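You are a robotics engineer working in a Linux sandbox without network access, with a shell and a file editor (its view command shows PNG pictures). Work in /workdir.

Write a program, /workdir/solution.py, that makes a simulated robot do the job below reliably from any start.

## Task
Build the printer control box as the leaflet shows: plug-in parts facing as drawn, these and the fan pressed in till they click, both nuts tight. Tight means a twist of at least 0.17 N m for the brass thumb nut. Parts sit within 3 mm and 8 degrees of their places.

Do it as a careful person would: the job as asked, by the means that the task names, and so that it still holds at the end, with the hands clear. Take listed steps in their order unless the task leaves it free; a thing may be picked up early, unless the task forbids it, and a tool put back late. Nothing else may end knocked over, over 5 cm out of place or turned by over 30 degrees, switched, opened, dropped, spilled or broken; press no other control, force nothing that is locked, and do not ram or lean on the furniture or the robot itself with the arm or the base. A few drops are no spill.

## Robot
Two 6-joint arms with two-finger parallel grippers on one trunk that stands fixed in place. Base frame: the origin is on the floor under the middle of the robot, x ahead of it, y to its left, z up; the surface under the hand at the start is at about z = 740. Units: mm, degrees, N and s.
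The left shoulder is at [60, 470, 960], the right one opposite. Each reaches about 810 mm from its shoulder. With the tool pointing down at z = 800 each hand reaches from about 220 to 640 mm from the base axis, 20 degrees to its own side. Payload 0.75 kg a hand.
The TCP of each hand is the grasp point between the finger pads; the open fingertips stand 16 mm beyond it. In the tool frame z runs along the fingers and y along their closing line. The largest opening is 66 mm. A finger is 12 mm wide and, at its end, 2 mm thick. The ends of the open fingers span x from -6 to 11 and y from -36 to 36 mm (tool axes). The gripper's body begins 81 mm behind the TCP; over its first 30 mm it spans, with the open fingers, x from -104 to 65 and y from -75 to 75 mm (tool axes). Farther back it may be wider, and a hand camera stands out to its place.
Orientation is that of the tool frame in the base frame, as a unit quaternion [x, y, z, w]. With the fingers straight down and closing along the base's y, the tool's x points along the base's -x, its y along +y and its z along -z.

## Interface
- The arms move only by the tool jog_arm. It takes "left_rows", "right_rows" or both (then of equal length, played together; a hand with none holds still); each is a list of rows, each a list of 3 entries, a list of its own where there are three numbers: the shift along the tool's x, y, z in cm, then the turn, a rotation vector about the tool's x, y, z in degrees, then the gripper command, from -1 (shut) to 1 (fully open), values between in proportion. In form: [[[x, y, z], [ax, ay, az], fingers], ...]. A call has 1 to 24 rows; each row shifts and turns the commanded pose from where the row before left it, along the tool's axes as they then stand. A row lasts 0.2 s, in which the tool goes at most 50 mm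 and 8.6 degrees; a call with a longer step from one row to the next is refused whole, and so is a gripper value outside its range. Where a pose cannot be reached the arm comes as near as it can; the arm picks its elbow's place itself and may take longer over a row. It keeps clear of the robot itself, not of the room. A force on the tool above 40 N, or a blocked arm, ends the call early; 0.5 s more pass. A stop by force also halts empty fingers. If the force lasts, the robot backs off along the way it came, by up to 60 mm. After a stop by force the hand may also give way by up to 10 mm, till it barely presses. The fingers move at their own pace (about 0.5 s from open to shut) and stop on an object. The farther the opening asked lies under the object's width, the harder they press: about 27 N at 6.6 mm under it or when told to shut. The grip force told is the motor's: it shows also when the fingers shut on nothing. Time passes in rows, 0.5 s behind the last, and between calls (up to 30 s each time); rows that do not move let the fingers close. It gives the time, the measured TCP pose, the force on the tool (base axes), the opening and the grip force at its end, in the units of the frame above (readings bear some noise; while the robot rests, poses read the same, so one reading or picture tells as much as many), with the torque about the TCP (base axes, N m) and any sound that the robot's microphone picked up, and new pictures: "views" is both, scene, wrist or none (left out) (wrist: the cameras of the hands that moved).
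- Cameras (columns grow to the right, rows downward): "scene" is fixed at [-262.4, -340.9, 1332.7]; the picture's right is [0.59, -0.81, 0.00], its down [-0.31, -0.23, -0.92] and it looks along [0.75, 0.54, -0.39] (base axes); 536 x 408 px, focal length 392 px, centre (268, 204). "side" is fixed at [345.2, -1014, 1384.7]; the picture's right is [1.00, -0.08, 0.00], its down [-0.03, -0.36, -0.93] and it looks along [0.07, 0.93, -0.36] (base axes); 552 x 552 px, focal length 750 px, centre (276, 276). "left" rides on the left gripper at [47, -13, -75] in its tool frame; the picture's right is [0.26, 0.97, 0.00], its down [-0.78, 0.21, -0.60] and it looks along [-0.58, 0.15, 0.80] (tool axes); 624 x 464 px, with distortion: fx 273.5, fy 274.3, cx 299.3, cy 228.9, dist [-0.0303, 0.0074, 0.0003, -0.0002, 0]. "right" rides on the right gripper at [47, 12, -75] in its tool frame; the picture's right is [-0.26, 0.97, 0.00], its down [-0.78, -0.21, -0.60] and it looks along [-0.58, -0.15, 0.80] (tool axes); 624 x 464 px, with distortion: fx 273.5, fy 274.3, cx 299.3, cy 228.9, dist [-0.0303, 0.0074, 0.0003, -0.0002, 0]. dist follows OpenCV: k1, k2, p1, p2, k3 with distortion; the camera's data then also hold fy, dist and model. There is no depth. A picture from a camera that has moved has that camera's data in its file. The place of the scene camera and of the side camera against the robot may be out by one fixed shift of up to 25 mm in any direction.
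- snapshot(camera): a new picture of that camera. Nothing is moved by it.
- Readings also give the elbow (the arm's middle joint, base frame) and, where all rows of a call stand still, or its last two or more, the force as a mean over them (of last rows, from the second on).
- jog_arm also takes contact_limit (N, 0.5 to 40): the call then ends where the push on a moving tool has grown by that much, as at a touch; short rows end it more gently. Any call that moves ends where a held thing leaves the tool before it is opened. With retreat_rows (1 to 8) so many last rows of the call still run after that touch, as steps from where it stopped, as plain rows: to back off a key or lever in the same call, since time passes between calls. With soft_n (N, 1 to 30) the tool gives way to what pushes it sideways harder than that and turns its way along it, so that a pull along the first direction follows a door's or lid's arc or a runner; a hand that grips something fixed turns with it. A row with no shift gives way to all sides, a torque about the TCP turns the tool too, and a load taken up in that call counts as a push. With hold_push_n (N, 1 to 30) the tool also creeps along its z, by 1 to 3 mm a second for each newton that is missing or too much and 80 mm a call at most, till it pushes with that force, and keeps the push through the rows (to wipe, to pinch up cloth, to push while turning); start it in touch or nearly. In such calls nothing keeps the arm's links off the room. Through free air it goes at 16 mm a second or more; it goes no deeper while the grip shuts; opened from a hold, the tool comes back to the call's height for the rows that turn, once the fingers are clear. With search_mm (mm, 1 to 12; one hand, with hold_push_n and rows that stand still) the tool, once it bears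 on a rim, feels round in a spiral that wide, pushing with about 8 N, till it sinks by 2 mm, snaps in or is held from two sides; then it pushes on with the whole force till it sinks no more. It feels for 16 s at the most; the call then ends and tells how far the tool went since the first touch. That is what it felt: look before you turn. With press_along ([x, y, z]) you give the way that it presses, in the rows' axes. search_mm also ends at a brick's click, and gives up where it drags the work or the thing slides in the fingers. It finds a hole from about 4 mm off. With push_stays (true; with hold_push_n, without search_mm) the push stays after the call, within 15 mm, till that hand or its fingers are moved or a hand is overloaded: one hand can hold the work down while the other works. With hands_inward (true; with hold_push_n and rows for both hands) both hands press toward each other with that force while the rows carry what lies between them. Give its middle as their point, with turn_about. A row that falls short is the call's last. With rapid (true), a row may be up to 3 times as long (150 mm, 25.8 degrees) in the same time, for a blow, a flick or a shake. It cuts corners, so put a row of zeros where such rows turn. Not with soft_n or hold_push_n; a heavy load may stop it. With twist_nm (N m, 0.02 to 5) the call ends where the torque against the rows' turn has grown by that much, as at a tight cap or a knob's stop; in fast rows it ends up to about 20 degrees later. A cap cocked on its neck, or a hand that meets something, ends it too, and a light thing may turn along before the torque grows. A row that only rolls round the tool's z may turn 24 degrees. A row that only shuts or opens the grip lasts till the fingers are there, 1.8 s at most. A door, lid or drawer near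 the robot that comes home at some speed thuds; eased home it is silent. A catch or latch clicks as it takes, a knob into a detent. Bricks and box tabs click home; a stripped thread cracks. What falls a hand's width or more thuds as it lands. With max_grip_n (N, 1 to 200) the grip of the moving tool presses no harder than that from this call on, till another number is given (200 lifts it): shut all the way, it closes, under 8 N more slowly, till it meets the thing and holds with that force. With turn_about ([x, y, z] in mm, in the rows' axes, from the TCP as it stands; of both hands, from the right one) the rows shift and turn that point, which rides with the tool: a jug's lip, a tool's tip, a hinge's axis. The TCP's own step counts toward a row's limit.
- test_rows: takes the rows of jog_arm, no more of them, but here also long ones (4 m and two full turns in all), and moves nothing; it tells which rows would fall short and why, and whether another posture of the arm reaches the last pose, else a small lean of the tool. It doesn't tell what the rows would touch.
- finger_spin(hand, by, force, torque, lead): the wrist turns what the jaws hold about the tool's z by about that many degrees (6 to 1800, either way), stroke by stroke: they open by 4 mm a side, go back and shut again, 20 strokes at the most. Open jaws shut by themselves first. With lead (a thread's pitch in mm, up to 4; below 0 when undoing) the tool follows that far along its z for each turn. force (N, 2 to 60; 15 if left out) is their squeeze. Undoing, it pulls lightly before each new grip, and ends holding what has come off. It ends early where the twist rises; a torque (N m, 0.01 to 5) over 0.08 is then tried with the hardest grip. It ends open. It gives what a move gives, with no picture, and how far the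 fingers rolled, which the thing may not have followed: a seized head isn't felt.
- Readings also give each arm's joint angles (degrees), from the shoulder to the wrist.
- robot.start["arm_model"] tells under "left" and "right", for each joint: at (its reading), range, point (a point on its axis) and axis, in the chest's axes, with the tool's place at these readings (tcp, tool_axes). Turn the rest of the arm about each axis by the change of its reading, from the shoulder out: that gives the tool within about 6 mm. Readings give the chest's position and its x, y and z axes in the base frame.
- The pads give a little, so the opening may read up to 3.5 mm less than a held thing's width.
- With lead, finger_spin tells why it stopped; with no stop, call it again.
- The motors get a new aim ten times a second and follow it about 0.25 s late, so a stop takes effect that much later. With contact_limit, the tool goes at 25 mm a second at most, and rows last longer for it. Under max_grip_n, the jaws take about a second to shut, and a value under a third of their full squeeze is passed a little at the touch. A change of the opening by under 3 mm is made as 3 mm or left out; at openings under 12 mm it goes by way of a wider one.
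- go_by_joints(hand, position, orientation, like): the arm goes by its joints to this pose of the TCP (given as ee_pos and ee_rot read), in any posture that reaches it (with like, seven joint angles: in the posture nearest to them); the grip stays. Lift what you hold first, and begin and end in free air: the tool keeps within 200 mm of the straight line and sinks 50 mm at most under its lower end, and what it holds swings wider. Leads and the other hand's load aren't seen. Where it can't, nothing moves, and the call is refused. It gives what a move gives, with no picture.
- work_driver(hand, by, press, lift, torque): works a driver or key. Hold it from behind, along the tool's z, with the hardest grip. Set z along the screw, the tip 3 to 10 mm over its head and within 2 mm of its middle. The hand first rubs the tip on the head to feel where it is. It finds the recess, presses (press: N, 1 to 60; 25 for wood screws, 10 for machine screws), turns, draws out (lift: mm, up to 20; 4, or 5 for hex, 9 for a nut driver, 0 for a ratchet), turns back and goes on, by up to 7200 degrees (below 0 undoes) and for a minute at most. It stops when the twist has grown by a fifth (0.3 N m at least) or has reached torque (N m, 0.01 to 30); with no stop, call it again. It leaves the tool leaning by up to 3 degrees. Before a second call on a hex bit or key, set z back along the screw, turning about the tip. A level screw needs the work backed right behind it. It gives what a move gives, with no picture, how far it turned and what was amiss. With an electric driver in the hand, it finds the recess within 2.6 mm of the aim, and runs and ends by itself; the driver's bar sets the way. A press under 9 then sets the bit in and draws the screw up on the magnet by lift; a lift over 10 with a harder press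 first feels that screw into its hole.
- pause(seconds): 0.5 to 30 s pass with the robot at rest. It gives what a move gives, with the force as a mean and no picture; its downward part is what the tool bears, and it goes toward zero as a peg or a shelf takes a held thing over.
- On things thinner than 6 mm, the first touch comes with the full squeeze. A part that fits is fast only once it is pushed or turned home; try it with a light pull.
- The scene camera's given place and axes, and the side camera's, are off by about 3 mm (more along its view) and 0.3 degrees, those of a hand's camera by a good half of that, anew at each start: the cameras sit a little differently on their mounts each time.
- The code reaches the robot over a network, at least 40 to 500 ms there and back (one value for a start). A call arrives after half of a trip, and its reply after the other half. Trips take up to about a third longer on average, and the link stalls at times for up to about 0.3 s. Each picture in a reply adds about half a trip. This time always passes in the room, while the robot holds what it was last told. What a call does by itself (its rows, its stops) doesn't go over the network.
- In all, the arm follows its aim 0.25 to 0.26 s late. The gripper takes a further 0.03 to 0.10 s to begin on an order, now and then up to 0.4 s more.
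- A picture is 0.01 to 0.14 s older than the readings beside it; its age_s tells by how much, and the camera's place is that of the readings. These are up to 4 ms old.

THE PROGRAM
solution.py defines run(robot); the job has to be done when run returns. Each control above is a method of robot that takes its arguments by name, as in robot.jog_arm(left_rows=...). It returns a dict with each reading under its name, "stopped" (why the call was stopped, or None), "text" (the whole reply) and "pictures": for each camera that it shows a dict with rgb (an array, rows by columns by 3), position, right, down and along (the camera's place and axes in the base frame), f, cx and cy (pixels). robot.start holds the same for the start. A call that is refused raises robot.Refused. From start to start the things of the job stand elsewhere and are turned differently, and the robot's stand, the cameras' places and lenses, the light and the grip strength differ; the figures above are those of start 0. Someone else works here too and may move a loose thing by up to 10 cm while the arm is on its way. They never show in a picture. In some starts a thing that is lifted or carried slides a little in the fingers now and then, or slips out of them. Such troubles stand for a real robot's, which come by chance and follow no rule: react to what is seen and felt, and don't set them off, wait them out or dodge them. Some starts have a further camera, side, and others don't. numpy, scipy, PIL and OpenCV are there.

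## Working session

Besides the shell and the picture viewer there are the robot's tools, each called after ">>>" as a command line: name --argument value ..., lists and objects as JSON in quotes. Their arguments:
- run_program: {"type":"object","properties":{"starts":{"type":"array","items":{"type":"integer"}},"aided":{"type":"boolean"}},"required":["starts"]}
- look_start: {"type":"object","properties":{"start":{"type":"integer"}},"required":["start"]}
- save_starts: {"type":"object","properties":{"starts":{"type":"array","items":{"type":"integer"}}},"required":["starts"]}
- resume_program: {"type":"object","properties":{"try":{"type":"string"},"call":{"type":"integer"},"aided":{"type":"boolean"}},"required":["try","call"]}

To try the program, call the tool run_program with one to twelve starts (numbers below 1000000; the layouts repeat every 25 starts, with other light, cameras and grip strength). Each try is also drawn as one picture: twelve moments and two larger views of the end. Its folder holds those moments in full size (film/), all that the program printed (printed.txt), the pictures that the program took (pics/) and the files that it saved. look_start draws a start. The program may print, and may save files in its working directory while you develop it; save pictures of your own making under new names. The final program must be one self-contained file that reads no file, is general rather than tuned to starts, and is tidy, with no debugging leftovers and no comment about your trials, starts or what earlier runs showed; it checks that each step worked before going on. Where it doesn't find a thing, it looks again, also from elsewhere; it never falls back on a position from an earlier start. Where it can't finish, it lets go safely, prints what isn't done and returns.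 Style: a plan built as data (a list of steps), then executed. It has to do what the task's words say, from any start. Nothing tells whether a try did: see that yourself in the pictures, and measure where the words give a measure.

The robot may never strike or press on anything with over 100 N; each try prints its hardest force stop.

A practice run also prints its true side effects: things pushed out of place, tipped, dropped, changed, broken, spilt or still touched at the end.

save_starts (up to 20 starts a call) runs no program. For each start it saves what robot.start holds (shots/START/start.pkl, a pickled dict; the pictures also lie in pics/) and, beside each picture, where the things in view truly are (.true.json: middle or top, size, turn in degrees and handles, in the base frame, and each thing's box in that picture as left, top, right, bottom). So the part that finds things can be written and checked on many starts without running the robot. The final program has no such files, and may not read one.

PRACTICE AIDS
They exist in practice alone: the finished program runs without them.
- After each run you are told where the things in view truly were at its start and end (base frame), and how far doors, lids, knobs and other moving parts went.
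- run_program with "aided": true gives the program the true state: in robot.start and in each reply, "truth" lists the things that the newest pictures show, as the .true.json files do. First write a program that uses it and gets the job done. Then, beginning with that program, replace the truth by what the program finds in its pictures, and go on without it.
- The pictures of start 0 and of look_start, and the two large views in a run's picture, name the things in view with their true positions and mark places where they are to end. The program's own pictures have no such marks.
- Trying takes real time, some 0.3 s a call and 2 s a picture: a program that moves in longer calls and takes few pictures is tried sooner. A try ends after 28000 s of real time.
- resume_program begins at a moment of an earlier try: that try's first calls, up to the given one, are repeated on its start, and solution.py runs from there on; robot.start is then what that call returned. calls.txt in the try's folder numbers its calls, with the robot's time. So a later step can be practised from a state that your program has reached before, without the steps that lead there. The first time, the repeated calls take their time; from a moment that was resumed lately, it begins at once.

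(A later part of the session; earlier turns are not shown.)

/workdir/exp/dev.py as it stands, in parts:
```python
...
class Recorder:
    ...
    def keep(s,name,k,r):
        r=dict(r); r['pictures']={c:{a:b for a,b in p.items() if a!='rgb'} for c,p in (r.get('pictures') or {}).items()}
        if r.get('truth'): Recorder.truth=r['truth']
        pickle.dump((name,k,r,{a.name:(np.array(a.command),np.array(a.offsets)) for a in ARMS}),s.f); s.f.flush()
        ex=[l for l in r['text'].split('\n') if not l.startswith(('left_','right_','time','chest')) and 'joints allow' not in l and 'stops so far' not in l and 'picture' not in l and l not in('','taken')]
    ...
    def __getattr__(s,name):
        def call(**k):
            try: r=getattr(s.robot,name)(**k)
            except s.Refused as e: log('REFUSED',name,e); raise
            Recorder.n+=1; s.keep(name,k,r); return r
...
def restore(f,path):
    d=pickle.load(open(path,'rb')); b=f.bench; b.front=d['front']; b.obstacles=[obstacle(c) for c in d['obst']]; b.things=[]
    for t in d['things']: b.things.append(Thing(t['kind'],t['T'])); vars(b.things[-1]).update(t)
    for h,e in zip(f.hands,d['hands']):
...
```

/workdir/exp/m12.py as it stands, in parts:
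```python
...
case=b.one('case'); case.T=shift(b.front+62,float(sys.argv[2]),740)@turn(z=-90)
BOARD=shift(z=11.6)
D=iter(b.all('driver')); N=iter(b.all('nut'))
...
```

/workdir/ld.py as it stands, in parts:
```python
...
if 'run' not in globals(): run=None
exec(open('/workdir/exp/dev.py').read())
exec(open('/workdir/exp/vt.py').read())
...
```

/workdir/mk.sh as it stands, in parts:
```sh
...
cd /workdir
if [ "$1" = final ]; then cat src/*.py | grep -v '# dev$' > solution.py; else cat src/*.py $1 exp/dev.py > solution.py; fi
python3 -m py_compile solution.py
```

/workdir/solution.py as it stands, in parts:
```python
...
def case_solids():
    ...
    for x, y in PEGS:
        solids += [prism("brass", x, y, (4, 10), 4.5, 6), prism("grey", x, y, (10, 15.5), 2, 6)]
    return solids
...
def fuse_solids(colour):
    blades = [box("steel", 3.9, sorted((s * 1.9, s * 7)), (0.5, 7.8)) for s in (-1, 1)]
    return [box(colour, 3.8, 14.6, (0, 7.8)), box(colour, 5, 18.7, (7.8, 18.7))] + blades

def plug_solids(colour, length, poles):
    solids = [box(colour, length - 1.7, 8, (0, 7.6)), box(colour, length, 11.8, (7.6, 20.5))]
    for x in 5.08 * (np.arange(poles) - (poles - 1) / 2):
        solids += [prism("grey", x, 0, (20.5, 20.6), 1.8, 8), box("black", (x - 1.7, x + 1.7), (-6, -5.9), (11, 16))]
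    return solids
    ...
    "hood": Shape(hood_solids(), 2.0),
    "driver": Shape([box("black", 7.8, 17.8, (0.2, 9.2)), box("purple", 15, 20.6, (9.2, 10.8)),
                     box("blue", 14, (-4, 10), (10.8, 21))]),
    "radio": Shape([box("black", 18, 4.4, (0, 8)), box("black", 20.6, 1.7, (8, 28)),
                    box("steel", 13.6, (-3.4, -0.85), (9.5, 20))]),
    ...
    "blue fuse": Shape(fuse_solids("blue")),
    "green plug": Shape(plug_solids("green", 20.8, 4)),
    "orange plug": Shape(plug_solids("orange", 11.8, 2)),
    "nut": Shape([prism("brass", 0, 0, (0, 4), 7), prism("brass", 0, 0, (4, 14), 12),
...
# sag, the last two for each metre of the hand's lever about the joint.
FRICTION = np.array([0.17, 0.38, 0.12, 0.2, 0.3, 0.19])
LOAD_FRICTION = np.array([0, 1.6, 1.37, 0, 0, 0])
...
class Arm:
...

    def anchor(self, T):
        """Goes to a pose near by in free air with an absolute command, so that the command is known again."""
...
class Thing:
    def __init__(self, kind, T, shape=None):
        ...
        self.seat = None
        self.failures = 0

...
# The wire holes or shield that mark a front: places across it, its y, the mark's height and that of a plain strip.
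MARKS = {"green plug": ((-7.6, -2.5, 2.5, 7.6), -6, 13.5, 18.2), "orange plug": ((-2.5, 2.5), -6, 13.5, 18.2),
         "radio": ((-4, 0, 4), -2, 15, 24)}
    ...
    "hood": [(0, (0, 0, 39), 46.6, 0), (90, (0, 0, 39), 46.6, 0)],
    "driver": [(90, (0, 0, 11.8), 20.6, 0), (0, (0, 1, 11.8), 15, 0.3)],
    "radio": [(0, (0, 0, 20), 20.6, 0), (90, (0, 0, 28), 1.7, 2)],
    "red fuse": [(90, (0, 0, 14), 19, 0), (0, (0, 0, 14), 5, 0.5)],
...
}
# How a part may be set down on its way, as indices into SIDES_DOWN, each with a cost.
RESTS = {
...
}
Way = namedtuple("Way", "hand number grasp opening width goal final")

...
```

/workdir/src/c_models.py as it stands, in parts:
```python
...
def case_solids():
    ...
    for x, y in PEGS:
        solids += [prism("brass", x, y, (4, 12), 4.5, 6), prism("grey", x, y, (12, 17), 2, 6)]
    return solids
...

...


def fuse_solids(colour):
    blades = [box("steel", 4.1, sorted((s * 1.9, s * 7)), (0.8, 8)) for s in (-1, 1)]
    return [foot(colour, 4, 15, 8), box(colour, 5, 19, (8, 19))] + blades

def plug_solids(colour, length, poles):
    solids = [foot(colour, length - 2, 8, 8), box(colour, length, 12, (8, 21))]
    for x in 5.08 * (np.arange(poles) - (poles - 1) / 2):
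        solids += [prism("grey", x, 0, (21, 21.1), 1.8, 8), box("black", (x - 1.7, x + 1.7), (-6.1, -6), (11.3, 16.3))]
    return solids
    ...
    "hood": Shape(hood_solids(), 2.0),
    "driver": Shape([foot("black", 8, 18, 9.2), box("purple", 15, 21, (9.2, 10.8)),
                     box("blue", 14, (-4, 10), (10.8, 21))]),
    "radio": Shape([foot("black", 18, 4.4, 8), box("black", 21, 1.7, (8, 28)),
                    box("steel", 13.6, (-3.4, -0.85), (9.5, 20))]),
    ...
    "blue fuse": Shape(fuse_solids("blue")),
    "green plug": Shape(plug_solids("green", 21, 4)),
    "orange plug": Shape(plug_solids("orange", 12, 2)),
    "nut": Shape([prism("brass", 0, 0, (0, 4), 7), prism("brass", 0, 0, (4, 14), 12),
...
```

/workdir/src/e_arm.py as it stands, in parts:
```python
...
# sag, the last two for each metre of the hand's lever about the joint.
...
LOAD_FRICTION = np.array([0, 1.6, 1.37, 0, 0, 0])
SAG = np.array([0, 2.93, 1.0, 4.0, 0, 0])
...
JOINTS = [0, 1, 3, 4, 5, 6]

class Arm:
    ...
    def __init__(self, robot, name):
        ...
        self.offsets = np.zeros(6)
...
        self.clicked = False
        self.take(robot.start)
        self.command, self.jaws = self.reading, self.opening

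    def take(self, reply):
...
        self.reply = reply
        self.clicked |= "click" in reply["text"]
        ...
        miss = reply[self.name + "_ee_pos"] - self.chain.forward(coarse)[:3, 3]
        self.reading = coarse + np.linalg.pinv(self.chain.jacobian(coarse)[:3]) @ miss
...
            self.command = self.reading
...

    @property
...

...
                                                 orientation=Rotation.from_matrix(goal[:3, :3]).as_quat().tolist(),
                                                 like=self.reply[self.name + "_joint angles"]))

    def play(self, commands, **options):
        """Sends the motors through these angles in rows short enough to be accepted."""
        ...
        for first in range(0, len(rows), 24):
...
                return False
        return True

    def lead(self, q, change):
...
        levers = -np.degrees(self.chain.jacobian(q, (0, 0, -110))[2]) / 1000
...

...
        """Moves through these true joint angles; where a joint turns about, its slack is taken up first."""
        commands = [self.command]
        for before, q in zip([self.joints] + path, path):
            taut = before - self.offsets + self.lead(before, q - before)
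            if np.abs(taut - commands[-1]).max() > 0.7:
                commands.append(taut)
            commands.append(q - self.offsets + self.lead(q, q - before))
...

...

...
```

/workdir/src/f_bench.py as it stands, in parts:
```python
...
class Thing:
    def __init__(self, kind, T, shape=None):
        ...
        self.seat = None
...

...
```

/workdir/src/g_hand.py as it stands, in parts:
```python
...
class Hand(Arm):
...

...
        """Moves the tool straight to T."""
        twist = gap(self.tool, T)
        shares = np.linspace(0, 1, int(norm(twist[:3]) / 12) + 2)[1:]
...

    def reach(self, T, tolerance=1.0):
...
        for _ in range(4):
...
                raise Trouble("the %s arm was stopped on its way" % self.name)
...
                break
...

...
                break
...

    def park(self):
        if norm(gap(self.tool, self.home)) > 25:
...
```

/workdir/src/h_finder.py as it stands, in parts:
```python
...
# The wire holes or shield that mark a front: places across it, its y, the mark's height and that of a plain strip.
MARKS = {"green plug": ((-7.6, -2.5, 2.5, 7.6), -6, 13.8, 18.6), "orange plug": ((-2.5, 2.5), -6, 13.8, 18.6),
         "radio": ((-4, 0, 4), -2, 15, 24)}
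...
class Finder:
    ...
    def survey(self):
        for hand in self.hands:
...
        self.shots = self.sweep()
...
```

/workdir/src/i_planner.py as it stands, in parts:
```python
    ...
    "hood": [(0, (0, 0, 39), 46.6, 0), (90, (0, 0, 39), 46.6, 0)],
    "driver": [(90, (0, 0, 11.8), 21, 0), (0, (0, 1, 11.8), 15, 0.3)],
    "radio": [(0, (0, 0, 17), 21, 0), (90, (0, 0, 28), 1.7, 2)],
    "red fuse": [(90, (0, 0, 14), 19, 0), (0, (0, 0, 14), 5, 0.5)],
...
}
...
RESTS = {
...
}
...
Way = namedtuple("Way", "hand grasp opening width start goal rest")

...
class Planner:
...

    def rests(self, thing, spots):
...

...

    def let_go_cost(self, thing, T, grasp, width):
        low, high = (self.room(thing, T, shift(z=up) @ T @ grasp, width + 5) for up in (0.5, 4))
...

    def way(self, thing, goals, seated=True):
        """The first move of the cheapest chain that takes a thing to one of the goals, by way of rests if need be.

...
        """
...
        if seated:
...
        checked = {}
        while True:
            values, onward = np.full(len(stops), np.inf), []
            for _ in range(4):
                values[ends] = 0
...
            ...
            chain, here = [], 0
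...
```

View /workdir/v/a.png

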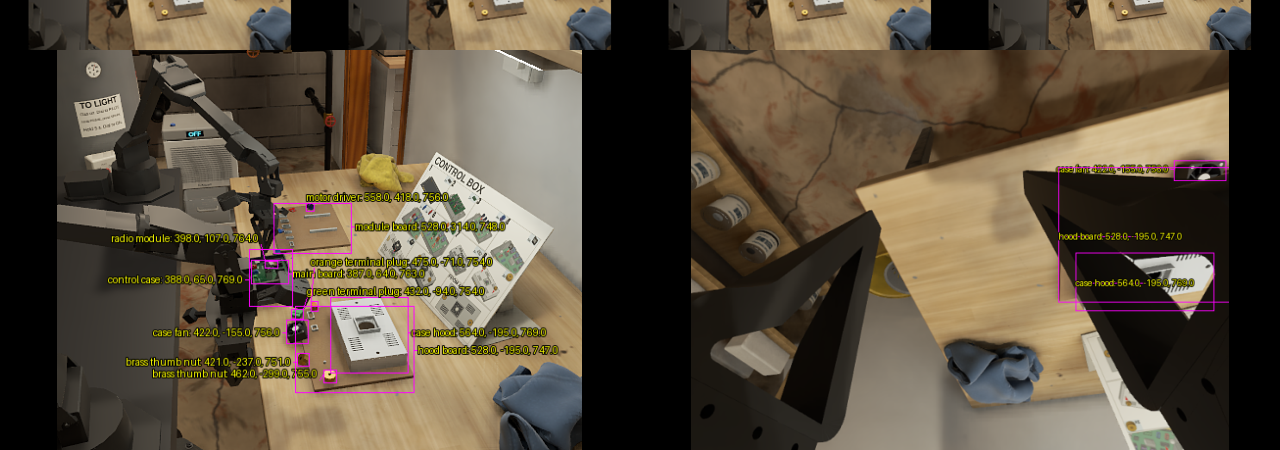

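```bash
cd /workdir && cat sub.py && python3 - <<'E'
exec(open('/workdir/sub.py').read())
# models
sub('c','(4, 10), 4.5, 6), prism("grey", x, y, (10, 15.5), 2, 6)]','(4, 12), 4.5, 6), prism("grey", x, y, (12, 17), 2, 6)]')
sub('c','box("steel", 3.9, sorted((s * 1.9, s * 7)), (0.5, 7.8))','box("steel", 4.1, sorted((s * 1.9, s * 7)), (0.8, 8))')
sub('c','box(colour, 3.8, 14.6, (0, 7.8)), box(colour, 5, 18.7, (7.8, 18.7))','foot(colour, 4, 15, 8), box(colour, 5, 19, (8, 19))')
sub('c','box(colour, length - 1.7, 8, (0, 7.6)), box(colour, length, 11.8, (7.6, 20.5))','foot(colour, length - 2, 8, 8), box(colour, length, 12, (8, 21))')
sub('c','(20.5, 20.6), 1.8, 8), box("black", (x - 1.7, x + 1.7), (-6, -5.9), (11, 16))','(21, 21.1), 1.8, 8), box("black", (x - 1.7, x + 1.7), (-6.1, -6), (11.3, 16.3))')
sub('c','plug_solids("green", 20.8, 4)','plug_solids("green", 21, 4)'); sub('c','plug_solids("orange", 11.8, 2)','plug_solids("orange", 12, 2)')
sub('c','box("black", 7.8, 17.8, (0.2, 9.2)), box("purple", 15, 20.6, (9.2, 10.8))','foot("black", 8, 18, 9.2), box("purple", 15, 21, (9.2, 10.8))')
sub('c','box("black", 18, 4.4, (0, 8)), box("black", 20.6, 1.7, (8, 28))','foot("black", 18, 4.4, 8), box("black", 21, 1.7, (8, 28))')
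sub('c','def fuse_solids','''def foot(colour, length, width, height):
    """The block of a plug-in part that goes into the socket, bevelled below."""
    return colour, np.r_[box(colour, length, width, (0.8, height))[1], box(colour, length - 1.2, width - 1.2, [0])[1]]


def fuse_solids''')
# arm
s=open('src/e_arm.py').read()
a=s.index('    def anchor'); b=s.index('    def play')
s=s[:a]+'''    def send(self, command):
        """Gives the motors an absolute command near by, which is truer than rows are."""
        self.command, goal = command, self.chain.forward(command)
        return self.take(self.robot.go_by_joints(hand=self.name, position=goal[:3, 3].tolist(),
                                                 orientation=Rotation.from_matrix(goal[:3, :3]).as_quat().tolist(),
                                                 like=self.reply[self.name + "_joint angles"]))

'''+s[b:]
a=s.index('            self.take(self.robot.jog_arm'); 
s=s[:a]+'''            if not self.take(self.robot.jog_arm(**{self.name + "_rows": rows[first:first + 24]}, **options)):
                return False
        return True

    def lead(self, q, change):
        """How far each command has to be ahead of its joint for the joint to make this change."""
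        levers = -np.degrees(self.chain.jacobian(q, (0, 0, -110))[2]) / 1000
        slack = FRICTION + LOAD_FRICTION * np.abs(levers) + self.more_slack
        return np.clip(change / 0.05, -1, 1) * slack - SAG * levers + self.more_lead

    def follow(self, path):
        """Moves through these true joint angles; where a joint turns about, its slack is taken up first."""
        commands = [self.command]
        for before, q in zip([self.joints] + path, path):
            taut = before - self.offsets + self.lead(before, q - before)
            if np.abs(taut - commands[-1]).max() > 0.7:
                commands.append(taut)
            commands.append(q - self.offsets + self.lead(q, q - before))
        return self.play(commands[1:])

    def step(self, T, free=False):
        """Moves the tool a short way to T. A step through free air also shows how great the slack is."""
        q = self.chain.solve(T)
        change, far = q - self.joints, norm(gap(self.tool, T)[:3]) > 5
        lead, lag = self.lead(q, change), self.command - self.reading
        if far and np.abs(lead - lag)[:3].max() > 0.6:
            self.send(self.command + 0.8 * (lead - lag))
        arrived = self.send(q - self.offsets + lead)
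        if free and arrived:
            shortfall = 0.25 * np.clip(q - self.joints, -0.4, 0.4) * (np.abs(change) > 0.1) * (np.abs(change) < 4)
            self.more_lead += shortfall
            self.more_slack += shortfall * np.sign(change)
        return arrived

    def press(self, force):
        """Presses straight down on what the fingertips bear on, each joint giving its due share."""
        J = self.chain.jacobian(self.joints, FINGER_TIP)
        sinking = np.linalg.solve(J, np.r_[-2 * UP, 0, 0, 0])
        torques = -force * np.degrees(J[2]) / 1000
        command = self.reading + self.lead(self.joints, sinking) + sinking + np.degrees(torques / STIFFNESS)
        return self.play(np.linspace(self.command, command, 5)[1:])

    def relax(self):
        """Takes the strain off the joints without moving them."""
        self.send(self.reading + self.lead(self.joints, np.zeros(6)))

    def set_jaws(self, opening):
        self.jaws = opening
        self.play([self.command])
'''
s=s.replace('''        self.clicked = False
        self.take(robot.start)
        self.command, self.jaws''','''        self.more_lead, self.more_slack = np.zeros(6), np.zeros(6)
        self.clicked = False
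        self.take(robot.start)
        self.command, self.jaws''').replace('''    def take(self, reply):
''','''    def take(self, reply):
        """Takes the readings from a reply and tells whether the call ran to its end."""
''').replace('''[:3]) @ miss
''','''[:3]) @ miss
        if reply["stopped"]:
            self.command = self.reading
        return not reply["stopped"]
''').replace('FRICTION = np.array([0.17, 0.38, 0.12, 0.2, 0.3, 0.19])','FRICTION = np.array([0.15, 0.38, 0.05, 0.15, 0.22, 0.19])').replace('JOINTS = [','STIFFNESS = np.array([43, 265, 227, 78, 37, 10.4])  # N m for each radian\nJOINTS = [')
open('src/e_arm.py','w').write(s)
s=open('src/g_hand.py').read()
a=s.index('    def line('); b=s.index('    def park')
s=s[:a]+'''    def line(self, T):
        """Moves the tool straight to T."""
        twist = gap(self.tool, T)
        shares = np.linspace(0, 1, int(norm(twist[:3]) / 12) + 2)[1:]
        return self.follow([self.chain.solve(nudge(self.tool, share * twist)) for share in shares])

    def reach(self, T, tolerance=1.0):
        """Steps through free air to T and corrects what the fingertips missed it by; height counts half."""
        for _ in range(4):
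            if not self.step(T, free=True):
                raise Trouble("the %s arm was stopped on its way" % self.name)
            miss = carry(T, FINGER_TIP) - carry(self.tool, FINGER_TIP)
            if norm(miss * (1, 1, 0.5)) < tolerance:
                break
        log('   reach', _ + 1, miss)  # dev

    def sink(self, T, heights):
        """Steps down through these heights above T till something holds the hand up; gives the height reached."""
        for height in heights:
            self.step(shift(z=height) @ T)
            log('   sink', height, gap(T, self.tool)[:3], self.reply[self.name + '_wrist_force'][2])  # dev
            if self.tool[2, 3] - T[2, 3] > height + 1.6:
                break
        return self.tool[2, 3] - T[2, 3]

'''+s[b:]
open('src/g_hand.py','w').write(s)
sub('h','hand.anchor(shift(z=5) @ hand.tool)','hand.step(shift(z=4) @ hand.tool)')
sub('h','-6, 13.5, 18.2), "orange plug": ((-2.5, 2.5), -6, 13.5, 18.2)','-6, 13.8, 18.6), "orange plug": ((-2.5, 2.5), -6, 13.8, 18.6)')
# planner
s=open('src/i_planner.py').read()
a=s.index('# How a part may be set down'); b=s.index('Way = ')
s=s[:a]+'''# The tilts about x and y in which a part stays when it is set down on its way, each with a cost.
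RESTS = {
    "driver": {(0, 0): 0, (0, 95): 0.5, (0, -95): 0.5, (-94, 0): 0.5, (123, 0): 0.5, (180, 0): 1},
    "radio": {(0, 0): 5, (90, 0): 1, (-90, 0): 1},
    "red fuse": {(0, 0): 7, (0, 90): 0.5, (0, -90): 0.5},
    "blue fuse": {(0, 0): 7, (0, 90): 0.5, (0, -90): 0.5},
    "green plug": {(0, 0): 0, (90, 0): 0.5, (-90, 0): 0.5, (0, 90): 1, (0, -90): 1},
    "orange plug": {(0, 0): 0, (90, 0): 0.5, (-90, 0): 0.5, (0, 90): 0.5, (0, -90): 0.5},
    "nut": {(0, 0): 0, (90, 0): 3, (-90, 0): 3},
    "fan": {(0, 0): 0, (90, 0): 1, (-90, 0): 1, (0, 90): 1, (0, -90): 1},
}
# The tilts from which a part that is let go rights itself.
SELF_RIGHTING = {"driver": [(0, 7), (0, -7), (15, 0), (28, 0), (-15, 0)],
                 "green plug": [(7, 0), (-7, 0), (0, 20), (0, -20)], "orange plug": [(7, 0), (-7, 0), (0, 9), (0, -9)]}
'''+s[b:]
s=s.replace('"hand number grasp opening width goal final"','"hand grasp opening width start goal rest"')
a=s.index('    def rests('); b=s.index('    def let_go_cost')
s=s[:a]+'''    def rests(self, thing, spots):
        """How a part can be set down at these places: its pose when let go, its pose at rest, and a cost."""
        def standing(tilt):
            T = turn(*tilt) @ pose(-thing.shape.middle)
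            return shift(z=-carry(T, thing.shape.corners)[:, 2].min()) @ T

        choices = [(standing(tilt), standing(tilt), cost) for tilt, cost in RESTS.get(thing.kind, {}).items()]
        choices += [(standing(tilt), pose(), 1.0) for tilt in SELF_RIGHTING.get(thing.kind, [])]
        places = [pose(spot) @ turn(z=yaw) for spot in spots for yaw in range(0, 360, 30)]
        return [(place @ let_go, place @ at_rest, 1.5 + cost + norm(place[:3, 3] - thing.middle) / 400)
                for place in places for let_go, at_rest, cost in choices]

'''+s[b:]
a=s.index('    def way(')
s=s[:a]+'''    def way(self, thing, goals, seated=True):
        """The first move of the cheapest chain that takes a thing to one of the goals, by way of rests if need be.

        A stop is the thing's pose, a goal or a rest; it has a pose of arrival and one of departure. A grasp's
        room at a pose is worked out only once the cheapest chain passes there.
        """
        tools, widths, own_costs = grasps(thing.kind)
        stops = [(thing.T, thing.T, np.inf)] + [(goal, goal, 0) for goal in goals]
        stops += self.rests(thing, self.free_spots(thing, [thing.middle, goals[0][:3, 3]]))
        arrivals, departures, stays = (np.array(column) for column in zip(*stops))
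        poses, index = np.unique(np.r_[arrivals, departures].round(6), axis=0, return_inverse=True)
        come, go = index.reshape(2, -1)
        ends = np.arange(len(goals)) + 1
        costs = np.array([posture_costs(hand, poses[:, None] @ tools) for hand in self.hands]) + own_costs / 2
        costs[:, go[0]] += sum(3 * (angle(tools[:, :3, 0], tried[:3, 0]) < 20) for tried in thing.tried)
        if seated:
            costs[:, come[ends]] += [seating_costs(hand, thing.kind, arrivals[ends, None] @ tools) for hand in self.hands]
        checked = {}
        while True:
            values, onward = np.full(len(stops), np.inf), []
            for _ in range(4):
                values[ends] = 0
                onward.append(costs[:, come] + (stays + values)[:, None])
                values = (costs + onward[-1].min(1, keepdims=True)).min((0, 2))[go]
            if values[0] == np.inf:
                raise Trouble("no hand can get a grip on the %s" % thing.kind)
            chain, here = [], 0
            while here not in ends:
                totals = onward.pop()
                h, k = np.unravel_index((costs[:, go[here]] + totals.min(1)).argmin(), costs[:, 0].shape)
                chain.append((h, k, here, totals[h, :, k].argmin()))
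                here = chain[-1][3]
            unchecked = {(one, k) for _, k, a, b in chain for one in (go[a], come[b])} - set(checked)
            if not unchecked:
                h, k, _, stop = chain[0]
                log('way', thing.kind, int(angle(thing.T[:3, 2], UP)), values[0], [(self.hands[h].name, int(widths[k]), int(lean_of(departures[a] @ tools[k])), int(lean_of(arrivals[b] @ tools[k])), arrivals[b, :3, 3].astype(int).tolist(), int(angle(arrivals[b, :3, 2], UP))) for h, k, a, b in chain], len(checked))  # dev
                return Way(self.hands[h], *checked[go[0], k][1:], widths[k], thing.T, arrivals[stop],
                           None if stop in ends else departures[stop])
            for one, k in unchecked:
                if seated and one in come[ends]:
                    checked[one, k] = [self.let_go_cost(thing, poses[one], tools[k], widths[k])]
                else:
                    checked[one, k] = self.fit_in(thing, poses[one], tools[k], widths[k])
                costs[:, one, k] += checked[one, k][0]
'''
s=s.replace('(0, 0, 11.8), 20.6, 0)','(0, 0, 11.8), 21, 0)').replace('(0, 0, 20), 20.6, 0)','(0, 0, 17), 21, 0)')
open('src/i_planner.py','w').write(s)
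sub('f','self.failures = 0','self.tried = []')
sub('k','shift(z=11.6)','shift(z=13.6)')
E
cat exp/m12.py
```

```text
def sub(f,a,b):
    import glob
    f=glob.glob(f'/workdir/src/{f}_*.py')[0] if len(f)==1 else f
    s=open(f).read(); assert s.count(a)==1,(f,a[:60],s.count(a)); open(f,'w').write(s.replace(a,b))
exec(open('/workdir/ld.py').read())
LOG=sys.stdout
f=state(sys.argv[1],'end'); b=f.bench; P=Planner(b,f.hands)
for t in b.all(*SMALL): t.T=shift(z=-b.room(carry(t.T,t.shape.points),[t]).min())@t.T
case=b.one('case'); case.T=shift(b.front+62,float(sys.argv[2]),740)@turn(z=-90)
BOARD=shift(z=11.6)
D=iter(b.all('driver')); N=iter(b.all('nut'))
steps=[(b.one('main board'),BOARD)]+[(next(D) if len(k)==1 else b.one({'RADIO':'radio','10A':'red fuse','15A':'blue fuse','POWER':'green plug','HEAT':'orange plug'}[k]),BOARD@shift(*v[1:3])) for k,v in SOCKETS.items()]+[(b.one('hood'),shift(z=14))]+[(next(N),shift(x,0,52)) for x in(-83,83)]+[(b.one('fan'),shift(z=47))]
for t,seat in steps:
    goals=[case.T@seat@turn(z=a) for a in range(0,360,{**SYMMETRY,'hood':180}.get(t.kind,360))]
    t0=time.time()
    try: P.way(t,goals)
    except Trouble as e: print(e)
    if time.time()-t0>3: print(round(time.time()-t0))
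    t.T=goals[0]; t.seat=seat
```

```bash
cd /workdir && cat > src/j_builder.py <<'E'


# ---------------------------------------------------------------- handling the things

IN_HAND = spread((1.2, 0.3, 1.2), (1.5, 4, 1.5))
SLID_IN_HAND = spread((3, 0.3, 3), (1.5, 10, 1.5))
# How far above its seat each thing first meets what takes it.
LEAD_IN = {"main board": 8, "hood": 14, "nut": 11, "fan": 9}
# Where to feel for an opening, along the tool's x and y.
FEELERS = [(0, 0), (1.2, 0), (-1.2, 0), (0, 1), (0, -1), (2.3, 0), (-2.3, 0)]
NUT_TORQUE = 0.3


class Builder:
    def __init__(self, robot):
        self.robot, self.bench = robot, Bench()
        self.hands = [Hand(robot, name, self.bench) for name in ("left", "right")]
        self.finder, self.planner = Finder(self.bench, self.hands), Planner(self.bench, self.hands)

    @property
    def case(self):
        return self.bench.one("case")

    def look_over_bench(self):
        self.bench.things.clear()
        self.finder.survey()
        self.case.seat = pose()

    def find_parts(self):
        self.finder.find_parts()

    def see(self, hand, thing, T, covariance):
        """Where a loose thing is, seen from where the hand stands; None if it is not near T."""
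        near = [other for other in self.bench.all(*SMALL) if other is not thing and norm(other.middle - thing.middle) < 60]
        fit = hand.view(hand.shoot()).past(near, 1).fit(thing.shape, T, covariance, (14, 9, 5, 3, 2, 2))
        miss = np.r_[carry(fit.T, thing.shape.middle) - carry(T, thing.shape.middle), gap(T, fit.T)[3:]]
        log('see', thing.kind, fit.edges, fit.colours, miss)  # dev
        dump('see', hand, thing, fit)  # dev
        return fit.T if fit.edges > 0.25 and fit.colours > 0.5 and norm(miss[:3]) < 10 and norm(miss[3:]) < 12 else None

    def take_hold(self, thing, way):
        """Brings the fingers round a thing, looking twice on the way, and shuts them."""
        hand, T = self.finder.call(way.hand), thing.T
        out = way_out(T @ way.grasp)
        hand.jaws = min(way.opening + 14, FULL_OPENING)
        hand.move(pose(HOVER * out) @ T @ way.grasp)
        for height, covariance in ((10, spread((3, 3, 2), (2, 2, 5))), (0, spread((1.5, 1.5, 1), (1, 1, 3)))):
            T = self.see(hand, thing, T, covariance)
            if T is None:
                hand.line(pose(HOVER * out) @ hand.tool)
                self.finder.find_again(thing)
                raise Trouble("the %s was not where it had been" % thing.kind)
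            if height:
                hand.set_jaws(way.opening)
            hand.reach(pose(height * out) @ T @ way.grasp, 1.2 if height else 0.7)
        hand.set_jaws(0)
        thing.tried.append(way.grasp)
        log('grip', way.width, hand.opening)  # dev
        if not way.width - 4.5 < hand.opening < way.width + 2:
            self.release(hand, way.opening)
            raise Trouble("the %s was not gripped" % thing.kind)
        hand.held, hand.grip = thing, inverse(way.grasp)
        hand.grip[[0, 2], 3] = (inverse(hand.tool) @ T)[[0, 2], 3]
        return hand

    def release(self, hand, opening):
        hand.relax()
        if hand.held:
            hand.held.T = hand.tool @ hand.grip
        hand.set_jaws(opening)
        hand.held = None
        for rise in (7, HOVER - 7):
            hand.step(pose(rise * way_out(hand.tool)) @ hand.tool)

    def see_in_hand(self, hand, covariance=None):
        """Measures how the held thing sits in the fingers, or with no covariance, whether it has slid; gives the picture."""
        view, thing = hand.view(hand.shoot()), hand.held
        thing.T = hand.tool @ hand.grip
        pivot = carry(hand.tool, PINCH) - thing.T[:3, 3]
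        kept, slid = (view.fit(thing.shape, thing.T, about(turned(one, hand.tool), pivot), reaches) for one, reaches in
                      ((spread(0.03, 0.1), (2,)) if covariance is None else (covariance, (8, 5, 3, 2, 2)),
                       (SLID_IN_HAND, (16, 12, 8, 5, 3, 2, 2))))
        fit = slid if slid.edges + slid.colours > kept.edges + kept.colours + 0.15 else kept
        log('in hand', kept.edges, kept.colours, slid.edges, slid.colours, gap(hand.grip, inverse(hand.tool) @ fit.T), hand.opening)  # dev
        dump('hand', hand, thing, fit)  # dev
        if fit.colours < 0.4:
            self.release(hand, FULL_OPENING)
            self.finder.find_again(thing)
            raise Trouble("the %s left the fingers" % thing.kind)
        hand.grip, thing.T = inverse(hand.tool) @ fit.T, fit.T
        return view

    def see_box(self, hand, view, covariance, covers=()):
        """Measures where the case stands by the uppermost big thing in it."""
        built = self.bench.box()
        top = max((thing for thing in built if thing.kind in BIG), key=lambda thing: thing.seat[2, 3])
        view = view.past([thing for thing in built if thing.kind in SMALL and thing.seat[2, 3] >= top.seat[2, 3]] + [*covers], 6)
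        if view.share(top.shape, top.T) < 0.15:
            return False
        fit = view.fit(top.shape, top.T, covariance, (14, 9, 5, 3, 2, 2))
        log('box', top.kind, fit.edges, fit.colours, gap(top.T, fit.T))  # dev
        dump('box', hand, top, fit)  # dev
        if fit.edges > 0.35:
            self.bench.move_box(fit.T @ inverse(top.seat))
        return fit.edges > 0.35

    def set_down(self, hand, way):
        thing = hand.held
        hand.move(shift(z=15) @ way.goal @ inverse(hand.grip))
        self.see_in_hand(hand)
        tool = way.goal @ inverse(hand.grip)
        hand.reach(shift(z=4) @ tool, 1.5)
        hand.sink(tool, np.arange(2, -7, -1.2))
        self.release(hand, way.width + 12)
        thing.T = self.see(hand, thing, way.rest, spread(3, 5))
        if thing.T is None:
            thing.T = way.rest
            self.finder.find_again(thing)

    def bring(self, kind, seat):
        """Gets a loose thing of this kind into a hand that can build it in; gives the way and the seat that it leads to."""
        for _ in range(5):
            thing = min((one for one in self.bench.all(kind) if one.seat is None), key=lambda one: angle(one.T[:3, 2], UP))
            case = levelled(self.case.T, BENCH)
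            self.bench.move_box(case)
            way = self.planner.way(thing, [case @ seat @ turn(z=yaw) for yaw in range(0, 360, SYMMETRY.get(kind, 360))])
            if kind == "hood":
                self.finder.call(way.hand).jaws = FULL_OPENING
                way.hand.move(shift(z=45) @ way.goal @ way.grasp)
                self.see_box(way.hand, way.hand.view(way.hand.shoot()), spread(5, 1.5))
            hand = self.take_hold(thing, way)
            for rise in (6, 16):
                hand.step(shift(z=rise) @ hand.tool)
            self.see_in_hand(hand, IN_HAND)
            if way.rest is None:
                return way, inverse(case) @ way.goal
            self.set_down(hand, way)
        raise Trouble("the %s could not be turned the right way up" % kind)

    def enter(self, way, seat, depth):
        """Lines the held thing up over its seat and lowers it till it is this deep in what takes it."""
        def aim():
            return self.case.T @ seat @ inverse(hand.grip)

        hand, thing = way.hand, way.hand.held
        rim = LEAD_IN.get(thing.kind, SOCKET_DEPTH)
        hand.move(shift(z=rim + 22) @ aim())
        self.see_box(hand, self.see_in_hand(hand), spread(5, 1.5), [thing])
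        for feeler in np.array(FEELERS) * (1 if thing.kind in SMALL else 2.2):
            hand.reach(shift(z=rim + 5) @ aim())
            self.see_box(hand, self.see_in_hand(hand), spread(1.5, 0.6), [thing])
            tool = shift(*(unit(hand.tool[:2, :2].T).T @ feeler)) @ aim()
            hand.reach(shift(z=rim + 2) @ tool, 0.45)
            height = hand.sink(tool, np.arange(rim, rim - depth - 3.5, -1.8))
            log('entered', feeler, rim - height)  # dev
            self.see_box(hand, self.see_in_hand(hand), spread(1.5, 0.6), [thing]); log('  left', gap(self.case.T @ seat, thing.T), 'true', true_gap(thing, seat, self.case))  # dev
            if height < rim - depth:
                return tool
            hand.step(shift(z=5) @ hand.tool)
        hand.line(shift(z=HOVER) @ hand.tool)
        self.set_down(hand, way._replace(goal=way.start, rest=way.start))
        raise Trouble("the %s did not go in" % thing.kind)

    def confirm(self, hand, thing, seat):
        """Enters a thing as built in if a picture shows it on its seat."""
        hand.set_jaws(FULL_OPENING)
        view = hand.view(hand.shoot())
        self.see_box(hand, view, spread(3, 1.5), [thing])
        fit = view.fit(thing.shape, self.case.T @ seat, spread(2, 3))
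        log('confirm', fit.edges, fit.colours, gap(self.case.T @ seat, fit.T), 'true', true_gap(thing, seat, self.case))  # dev
        dump('seat', hand, thing, fit)  # dev
        thing.seat = seat
        self.bench.move_box(self.case.T)

    def draw_case_near(self):
        case = self.case
        self.case_home = case.T
        self.bench.move_box(levelled(case.T, BENCH))
        way = self.planner.way(case, [shift(self.bench.front + 64 - case.T[0, 3]) @ case.T])
        hand = self.take_hold(case, way)
        hand.line(pose(way.goal[:3, 3] - case.T[:3, 3]) @ hand.tool)
        self.release(hand, way.opening + 10)
        self.finder.follow_big(case)

    def lay_on(self, kind, seat):
        way, seat = self.bring(kind, seat)
        thing = way.hand.held
        tool = self.enter(way, seat, LEAD_IN[kind] - 3.5)
        way.hand.sink(tool, (-1, -2.5))
        self.release(way.hand, way.width + 8)
        self.confirm(way.hand, thing, seat)

    def plug_in(self, kind, seat):
        way, seat = self.bring(kind, seat)
        hand, thing = way.hand, way.hand.held
        hand.clicked = False
        tool = self.enter(way, seat, 1.8)
        for force in (10, 20, 30):
            if not hand.clicked:
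                hand.press(force)
                log('pressed', force, gap(tool, hand.tool), hand.reply[hand.name + '_wrist_force'], hand.clicked)  # dev
        self.release(hand, way.width + 6)
        self.confirm(hand, thing, seat)

    def screw_on(self, seat):
        way, seat = self.bring("nut", seat)
        hand, thing = way.hand, way.hand.held
        tool = self.enter(way, seat, 1.0)
        for _ in range(4):
            hand.take(self.robot.finger_spin(hand=hand.name, by=1800, torque=NUT_TORQUE, lead=1.0))
            log('spun', gap(tool, hand.tool), hand.reply['stopped'], hand.opening)  # dev
            hand.shoot(); log('true', true_gap(thing, seat, self.case))  # dev
        hand.held = None
        self.release(hand, way.width + 10)
        self.confirm(hand, thing, seat)
E
python3 - <<'E'
exec(open('/workdir/sub.py').read())
s=open('src/k_plan.py').read()
s=s.replace('Builder.build_in, ("main','Builder.lay_on, ("main').replace('Builder.build_in, ("hood','Builder.lay_on, ("hood').replace('Builder.build_in, ("nut", shift(x, y, 52))','Builder.screw_on, (shift(x, y, 47),)').replace('Builder.build_in','Builder.plug_in').replace('range(3)','range(2)')
open('src/k_plan.py','w').write(s)
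sub('/workdir/exp/dev.py','''        def call(**k):
''','''        def call(**k):
            if Recorder.n>CFG.get('cap',3000): raise RuntimeError('call cap')
''')
sub('/workdir/exp/dev.py',"if r.get('truth'): Recorder.truth=r['truth']","if r.get('truth'): Recorder.truth=r['truth']\n        if r.get('stopped'): log('!! STOPPED',r['stopped'])")
open('exp/dev.py','a').write('''
def true_gap(thing,seat,case):
    L=Recorder.truth or []; C=[t for t in L if t['name']==('main board' if seat[2,3]<14 and thing.kind in SMALL else 'control case')] or [t for t in L if t['name']=='case hood']; M=[t for t in L if KINDN.get(t['name'])==thing.kind]
    if not C or not M: return None
    T=shift(*C[0]['centre'][:2],740)@turn(z=C[0]['yaw'])@seat; m=carry(T,thing.shape.middle); t=min(M,key=lambda t:norm(t['centre']-m))
    return f"{t['centre']-m} yaw{wrap(t['yaw']-heading(T[:3,0])):.0f} tilt{t['tilt']} case{[int(v) for v in C[0]['centre'][:2]]}{C[0]['yaw']:.0f}"
''')
sub('/workdir/exp/dev.py',"vars(b.things[-1]).update(t)","vars(b.things[-1]).update(t)")
sub('/workdir/exp/m12.py','z=11.6','z=13.6')
E
./mk.sh && export OMP_NUM_THREADS=1 OPENBLAS_NUM_THREADS=1 && python3 exp/m12.py 010_start5 60 | cut -c1-250
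```

```text
#0 way main board 0 0.00 [('left', 14, 0, 0, [392, 60, 753], 0)] 2
#0 way driver 94 5.79 [('left', 21, 2, 2, [577, 421, 756], 95), ('left', 21, 50, 44, [568, 416, 748], 0), ('left', 21, 0, 0, [424, 102, 753], 0)] 6
#0 way driver 94 3.80 [('left', 21, 49, 44, [400, 440, 740], 0), ('left', 21, 0, 0, [424, 74, 753], 0)] 4
#0 way driver 63 2.65 [('left', 21, 26, 37, [388, 200, 740], 0), ('left', 21, 0, 0, [424, 46, 753], 0)] 8
#0 way driver 125 7.61 [('left', 15, 2, 4, [380, 315, 754], 123), ('left', 15, 47, 47, [383, 317, 743], 27), ('left', 21, 7, 7, [424, 18, 753], 0)] 10
#0 way radio 3 0.01 [('left', 21, 3, 0, [392, 105, 753], 0)] 2
#0 way red fuse 89 11.24 [('left', 19, 44, 45, [520, 404, 748], 0), ('left', 19, 0, 0, [360, 108, 753], 0)] 65
#0 way blue fuse 90 11.10 [('left', 19, 45, 44, [508, 272, 748], 0), ('left', 19, 0, 0, [360, 84, 753], 0)] 29
#0 way green plug 90 7.42 [('right', 21, 7, 7, [397, -93, 746], 90), ('right', 21, 45, 45, [388, -88, 740], 0), ('right', 12, 14, 14, [358, 52, 753], 0)] 80
#0 way orange plug 89 6.36 [('right', 12, 7, 7, [398, -75, 746], 90), ('right', 12, 45, 44, [387, -76, 740], 0), ('right', 12, 7, 7, [358, 18, 753], 0)] 59
#0 way hood 0 0.75 [('right', 46, 15, 14, [392, 60, 754], 0)] 2
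#0 way nut 48 2.86 [('right', 23, 35, 14, [352, -4, 787], 0), ('left', 23, 0, 0, [392, 143, 792], 0)] 10
#0 way nut 0 0.00 [('right', 23, 0, 0, [392, -23, 792], 0)] 2
#0 way fan 18 0.53 [('right', 40, 4, 14, [392, 60, 787], 0)] 2
```

```bash
cd /workdir && echo "{'from':('010_start5','end',2),'skip':[5,6,7,10,12],'cap':750}" > cfg.txt && ./mk.sh
```

```text
(no output)
```

>>> resume_program --try "010_start5" --call 192 --aided true

```text
start 5: the program ran to its end; ended at 1223 s after 693 calls; force stops 0; side effects: none; picture: runs/014_start5/film.png
truly, at the start (base frame, mm): main board middle [598.0, 312.0, 767.0], turned -84.0 degrees; case hood middle [564.0, -195.0, 769.0], turned -90.0 degrees; motor driver middle [413.0, 317.0, 749.0], turned -121.0 degrees; motor driver middle [558.0, 418.0, 756.0], turned -44.0 degrees; motor driver middle [422.0, 177.0, 748.0], turned -89.0 degrees; motor driver middle [430.0, 419.0, 756.0], turned 37.0 degrees; red blade fuse middle [502.0, 411.0, 751.0], turned -62.0 degrees; blue blade fuse middle [449.0, 292.0, 751.0], turned 15.0 degrees; green terminal plug middle [432.0, -94.0, 754.0], turned 147.0 degrees; orange terminal plug middle [475.0, -71.0, 754.0], turned 91.0 degrees; radio module middle [467.0, 213.0, 762.0], turned -90.0 degrees; case fan middle [422.0, -155.0, 756.0], turned -97.0 degrees; brass thumb nut middle [421.0, -237.0, 751.0], turned -81.0 degrees; brass thumb nut middle [462.0, -299.0, 755.0], turned -90.0 degrees; module board middle [528.0, 315.0, 748.0], turned -90.0 degrees; control case middle [558.0, 60.0, 769.0], turned -90.0 degrees
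truly, at the end (base frame, mm): main board middle [600.0, 312.0, 767.0], turned -84.0 degrees; case hood middle [397.0, 72.0, 778.0], turned -88.0 degrees; motor driver middle [413.0, 317.0, 749.0], turned -121.0 degrees; motor driver middle [558.0, 418.0, 756.0], turned -44.0 degrees; motor driver middle [424.0, 115.0, 756.0], turned -88.0 degrees; motor driver middle [430.0, 419.0, 756.0], turned 37.0 degrees; blue blade fuse middle [449.0, 293.0, 751.0], turned 15.0 degrees; green terminal plug middle [358.0, 56.0, 756.0], turned -89.0 degrees; orange terminal plug middle [475.0, -71.0, 754.0], turned 92.0 degrees; case fan middle [422.0, -155.0, 756.0], turned -97.0 degrees; brass thumb nut middle [421.0, -237.0, 751.0], turned -81.0 degrees; brass thumb nut middle [362.0, -3.0, 796.0], turned -120.0 degrees; control case middle [396.0, 71.0, 769.0], turned -88.0 degrees; hood board middle [528.0, -195.0, 747.0], turned -90.0 degrees; module board middle [528.0, 315.0, 748.0], turned -90.0 degrees
CRASH
```

```bash
cd /workdir; wc -l runs/014_start5/log.txt; head -105 runs/014_start5/log.txt | cut -c1-200
```

```text
358 runs/014_start5/log.txt
#1 == STEP 2 draw the case within reach
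#1 way case 0 0.99 [('left', 3, 14, 14, [394, 58, 740], 0)] 2
#4 see case 0.82 0.97 [-0.3 -1. 0.5 0.4 0.4 0.1]
#6 reach 1 [0.1 -0.6 0.3]
#8 see case 0.87 0.97 [-0.4 1.1 -0.9 -0.1 -0.5 -0.1]
#10 reach 1 [-0.4 0.1 0. ]
#11 grip 3 2.70
#20 == STEP 3 lay the main board on its pins
#20 way main board 0 0.00 [('left', 14, 0, 0, [400, 62, 753], 0)] 2
#23 see main board 0.71 0.90 [0. -0.5 0.6 0. -0.3 0. ]
#26 reach 1 [0.3 -0.1 -0.4]
#28 see main board 0.58 0.88 [-0.5 -0.2 -0.1 0. 0. 0. ]
#30 reach 2 [0.3 -0.1 1. ]
#31 grip 14 13.10
#37 in hand 0.57 0.89 0.57 0.89 [-0.1 -0. 0.1 0.2 -0.2 -0. ] 13.10
#40 in hand 0.56 0.90 0.54 0.90 [0. -0. -0. 0. -0. 0.] 13.10
#41 reach 1 [-0.1 0.1 0.8]
#43 in hand 0.49 0.91 0.57 0.90 [0. 0. -0. -0. 0.1 0. ] 13.10
#47 reach 4 [0.2 -0.5 -0.5]
#48 sink 8.00 [0.1 -0.1 8.5] 2.40
#49 sink 6.20 [-0.2 0.4 5.7] 1.80
#50 sink 4.40 [0.1 -1.4 5.5] 3.90
#51 sink 2.60 [-0.2 -0.7 4.6] 4.50
#51 entered [0. 0.] 3.37
#53 in hand 0.49 0.91 0.47 0.91 [-0. 0. 0. -0. -0. -0.] 13.10
#53 left [-0.2 0. 3.8 0.1 -0.2 0.1] true [1. 1. 5.2] yaw0 tilt0 case[396, 63]-89
#56 reach 2 [-0.2 -0. -0.7]
#58 in hand 0.50 0.91 0.52 0.90 [-0. -0. 0. 0. -0. 0.] 13.10
#62 reach 4 [0.6 -0.4 1.3]
#63 sink 8.00 [1. -0.6 7.9] 0.80
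#64 sink 6.20 [-0. -0.6 6.2] 4.80
#65 sink 4.40 [0.1 -0.4 5.8] 4.20
#66 sink 2.60 [0.2 -0.3 5.8] 6.50
#66 entered [2.6 0. ] 2.17
#68 in hand 0.49 0.91 0.47 0.91 [-0. -0. 0. 0. -0.1 -0. ] 13.10
#68 left [0.4 -2.9 5.7 0.1 -0.1 0. ] true [1. -3. 7.2] yaw0 tilt0 case[396, 64]-89
#71 reach 1 [0.1 -0.2 1.6]
#73 in hand 0.50 0.91 0.53 0.90 [0. 0. -0. -0.1 0. 0. ] 13.10
#77 reach 4 [0.2 -0.2 0.8]
#78 sink 8.00 [-0.1 0.5 8.1] 2.00
#79 sink 6.20 [-0.2 0.6 6. ] 1.80
#80 sink 4.40 [0.8 -0.7 6.2] 3.60
#80 entered [-2.6 0. ] 1.84
#82 in hand 0.50 0.91 0.55 0.90 [-0. 0. 0. -0. -0.1 -0. ] 13.10
#82 left [0.8 1.7 6.1 -0.2 -0.3 -0.4] true [2. 2. 7.2] yaw0 tilt0 case[396, 64]-89
#84 reach 1 [0.2 -0.7 -0.8]
#86 in hand 0.51 0.91 0.51 0.91 [-0. -0. 0. 0. -0.1 -0. ] 13.10
#90 reach 4 [0.6 -1. -0.3]
#91 sink 8.00 [0.7 -0.4 9.5] 2.00
#92 sink 6.20 [0.6 -0.3 7.3] 1.90
#93 sink 4.40 [-0. 0. 5.7] 3.60
#94 sink 2.60 [0.4 -0.3 5.2] 3.90
#94 entered [0. 2.2] 2.82
#96 in hand 0.48 0.91 0.47 0.91 [-0. 0. 0. -0. -0.1 0. ] 13.10
#96 left [-1.5 0.2 3. 0.1 -0.1 0.1] true [0. 0. 5.2] yaw0 tilt0 case[396, 64]-89
#98 reach 1 [0.7 0.1 0.9]
#100 in hand 0.50 0.91 0.50 0.90 [-0. -0. 0. -0. -0. -0.] 13.10
#104 reach 4 [1. -0.7 -0.3]
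#105 sink 8.00 [0.9 -1.3 10.8] 2.70
#105 entered [0. -2.2] -2.81
#107 in hand 0.56 0.91 0.58 0.90 [-0. -0. -0. 0.1 -0. -0. ] 13.10
#107 left [3.3 -0.5 8.2 -0.2 -0.4 0. ] true [4. -1. 10.2] yaw0 tilt0 case[396, 64]-89
#111 reach 2 [-0.1 -0.4 -0.3]
#113 in hand 0.51 0.91 0.51 0.90 [-0. 0. -0. -0. -0. 0.] 13.10
#118 reach 4 [-0.9 0.1 -0.6]
#119 sink 8.00 [-0.6 -0.3 7.8] 0.90
#120 sink 6.20 [-0.2 -0.2 6.5] 1.00
#121 sink 4.40 [0.2 -0.4 6.3] 4.30
#121 entered [5.1 0. ] 1.72
#123 in hand 0.49 0.91 0.48 0.91 [-0. 0. 0. -0. -0.1 0. ] 13.10
#123 left [0.4 -5.6 6.3 -0.1 -0. -0.2] true [1. -6. 8.2] yaw0 tilt0 case[396, 64]-89
#126 reach 1 [-0. -0.7 0.3]
#128 in hand 0.53 0.91 0.53 0.91 [-0. 0. -0. -0. -0. 0.] 13.10
#129 reach 1 [0.2 -0.1 -0.6]
#130 sink 8.00 [0.7 -0. 10.5] 2.00
#130 entered [-5.1 0. ] -2.52
#132 in hand 0.48 0.91 0.56 0.90 [-0. -0. 0. 0. -0. -0.] 13.10
#132 left [0.4 5.6 7.9 0.1 -0.1 0.1] true [1. 6. 9.2] yaw0 tilt0 case[396, 64]-89
#137 in hand 0.58 0.89 0.56 0.89 [-0. 0. 0. -0. -0. 0.] 13.10
#138 reach 1 [1. 0.2 -1.2]
#139 sink 2.00 [-0.4 -0.1 2.8] 2.20
#140 sink 0.80 [0.4 -0.1 0.6] 1.40
#141 sink -0.40 [0.3 -0.2 0.6] -4.00
#142 sink -1.60 [1. 0.1 0.4] 5.40
#149 see main board 0.66 0.89 [1.3 0. 0.3 0.1 -0.3 -0.1]
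#149 TROUBLE the main board did not go in
#149 way main board 0 0.12 [('left', 14, 7, 7, [400, 62, 753], 0)] 2
#153 see main board 0.66 0.91 [-0.3 1. 0.3 -0.2 0.3 -0. ]
#156 reach 1 [0.6 -0.1 -1. ]
#158 see main board 0.61 0.87 [-0.2 0.1 -0.2 -0. 0.1 0. ]
#162 reach 3 [0. 0.4 0.5]
#163 grip 14 13.10
#168 in hand 0.62 0.86 0.62 0.86 [-0.5 0. 0.2 0.1 0.1 -0.1] 13.10
#171 in hand 0.62 0.87 0.60 0.87 [-0. 0. -0. -0. 0. 0.] 13.10
#172 reach 1 [0. 0.4 0. ]
#174 in hand 0.60 0.88 0.66 0.88 [-0. 0. 0. -0. 0. 0.] 13.10
#175 reach 1 [-0.1 0.1 0. ]
#176 sink 8.00 [0.1 0.5 8. ] 1.20
#177 sink 6.20 [-0.2 0.3 5. ] 4.20
#178 sink 4.40 [-0.1 0.3 5. ] 4.90
#179 sink 2.60 [0.1 0. 4.9] 12.90
#179 entered [0. 0.] 3.13
#181 in hand 0.64 0.88 0.65 0.88 [0. 0. -0. -0.1 0.1 0. ] 13.10
#181 left [0.3 0. 4.9 0. -0.2 0.1] true [1. -1. 6.2] yaw0 tilt0 case[396, 64]-89
#183 reach 1 [-0.1 -0.4 1.3]
```

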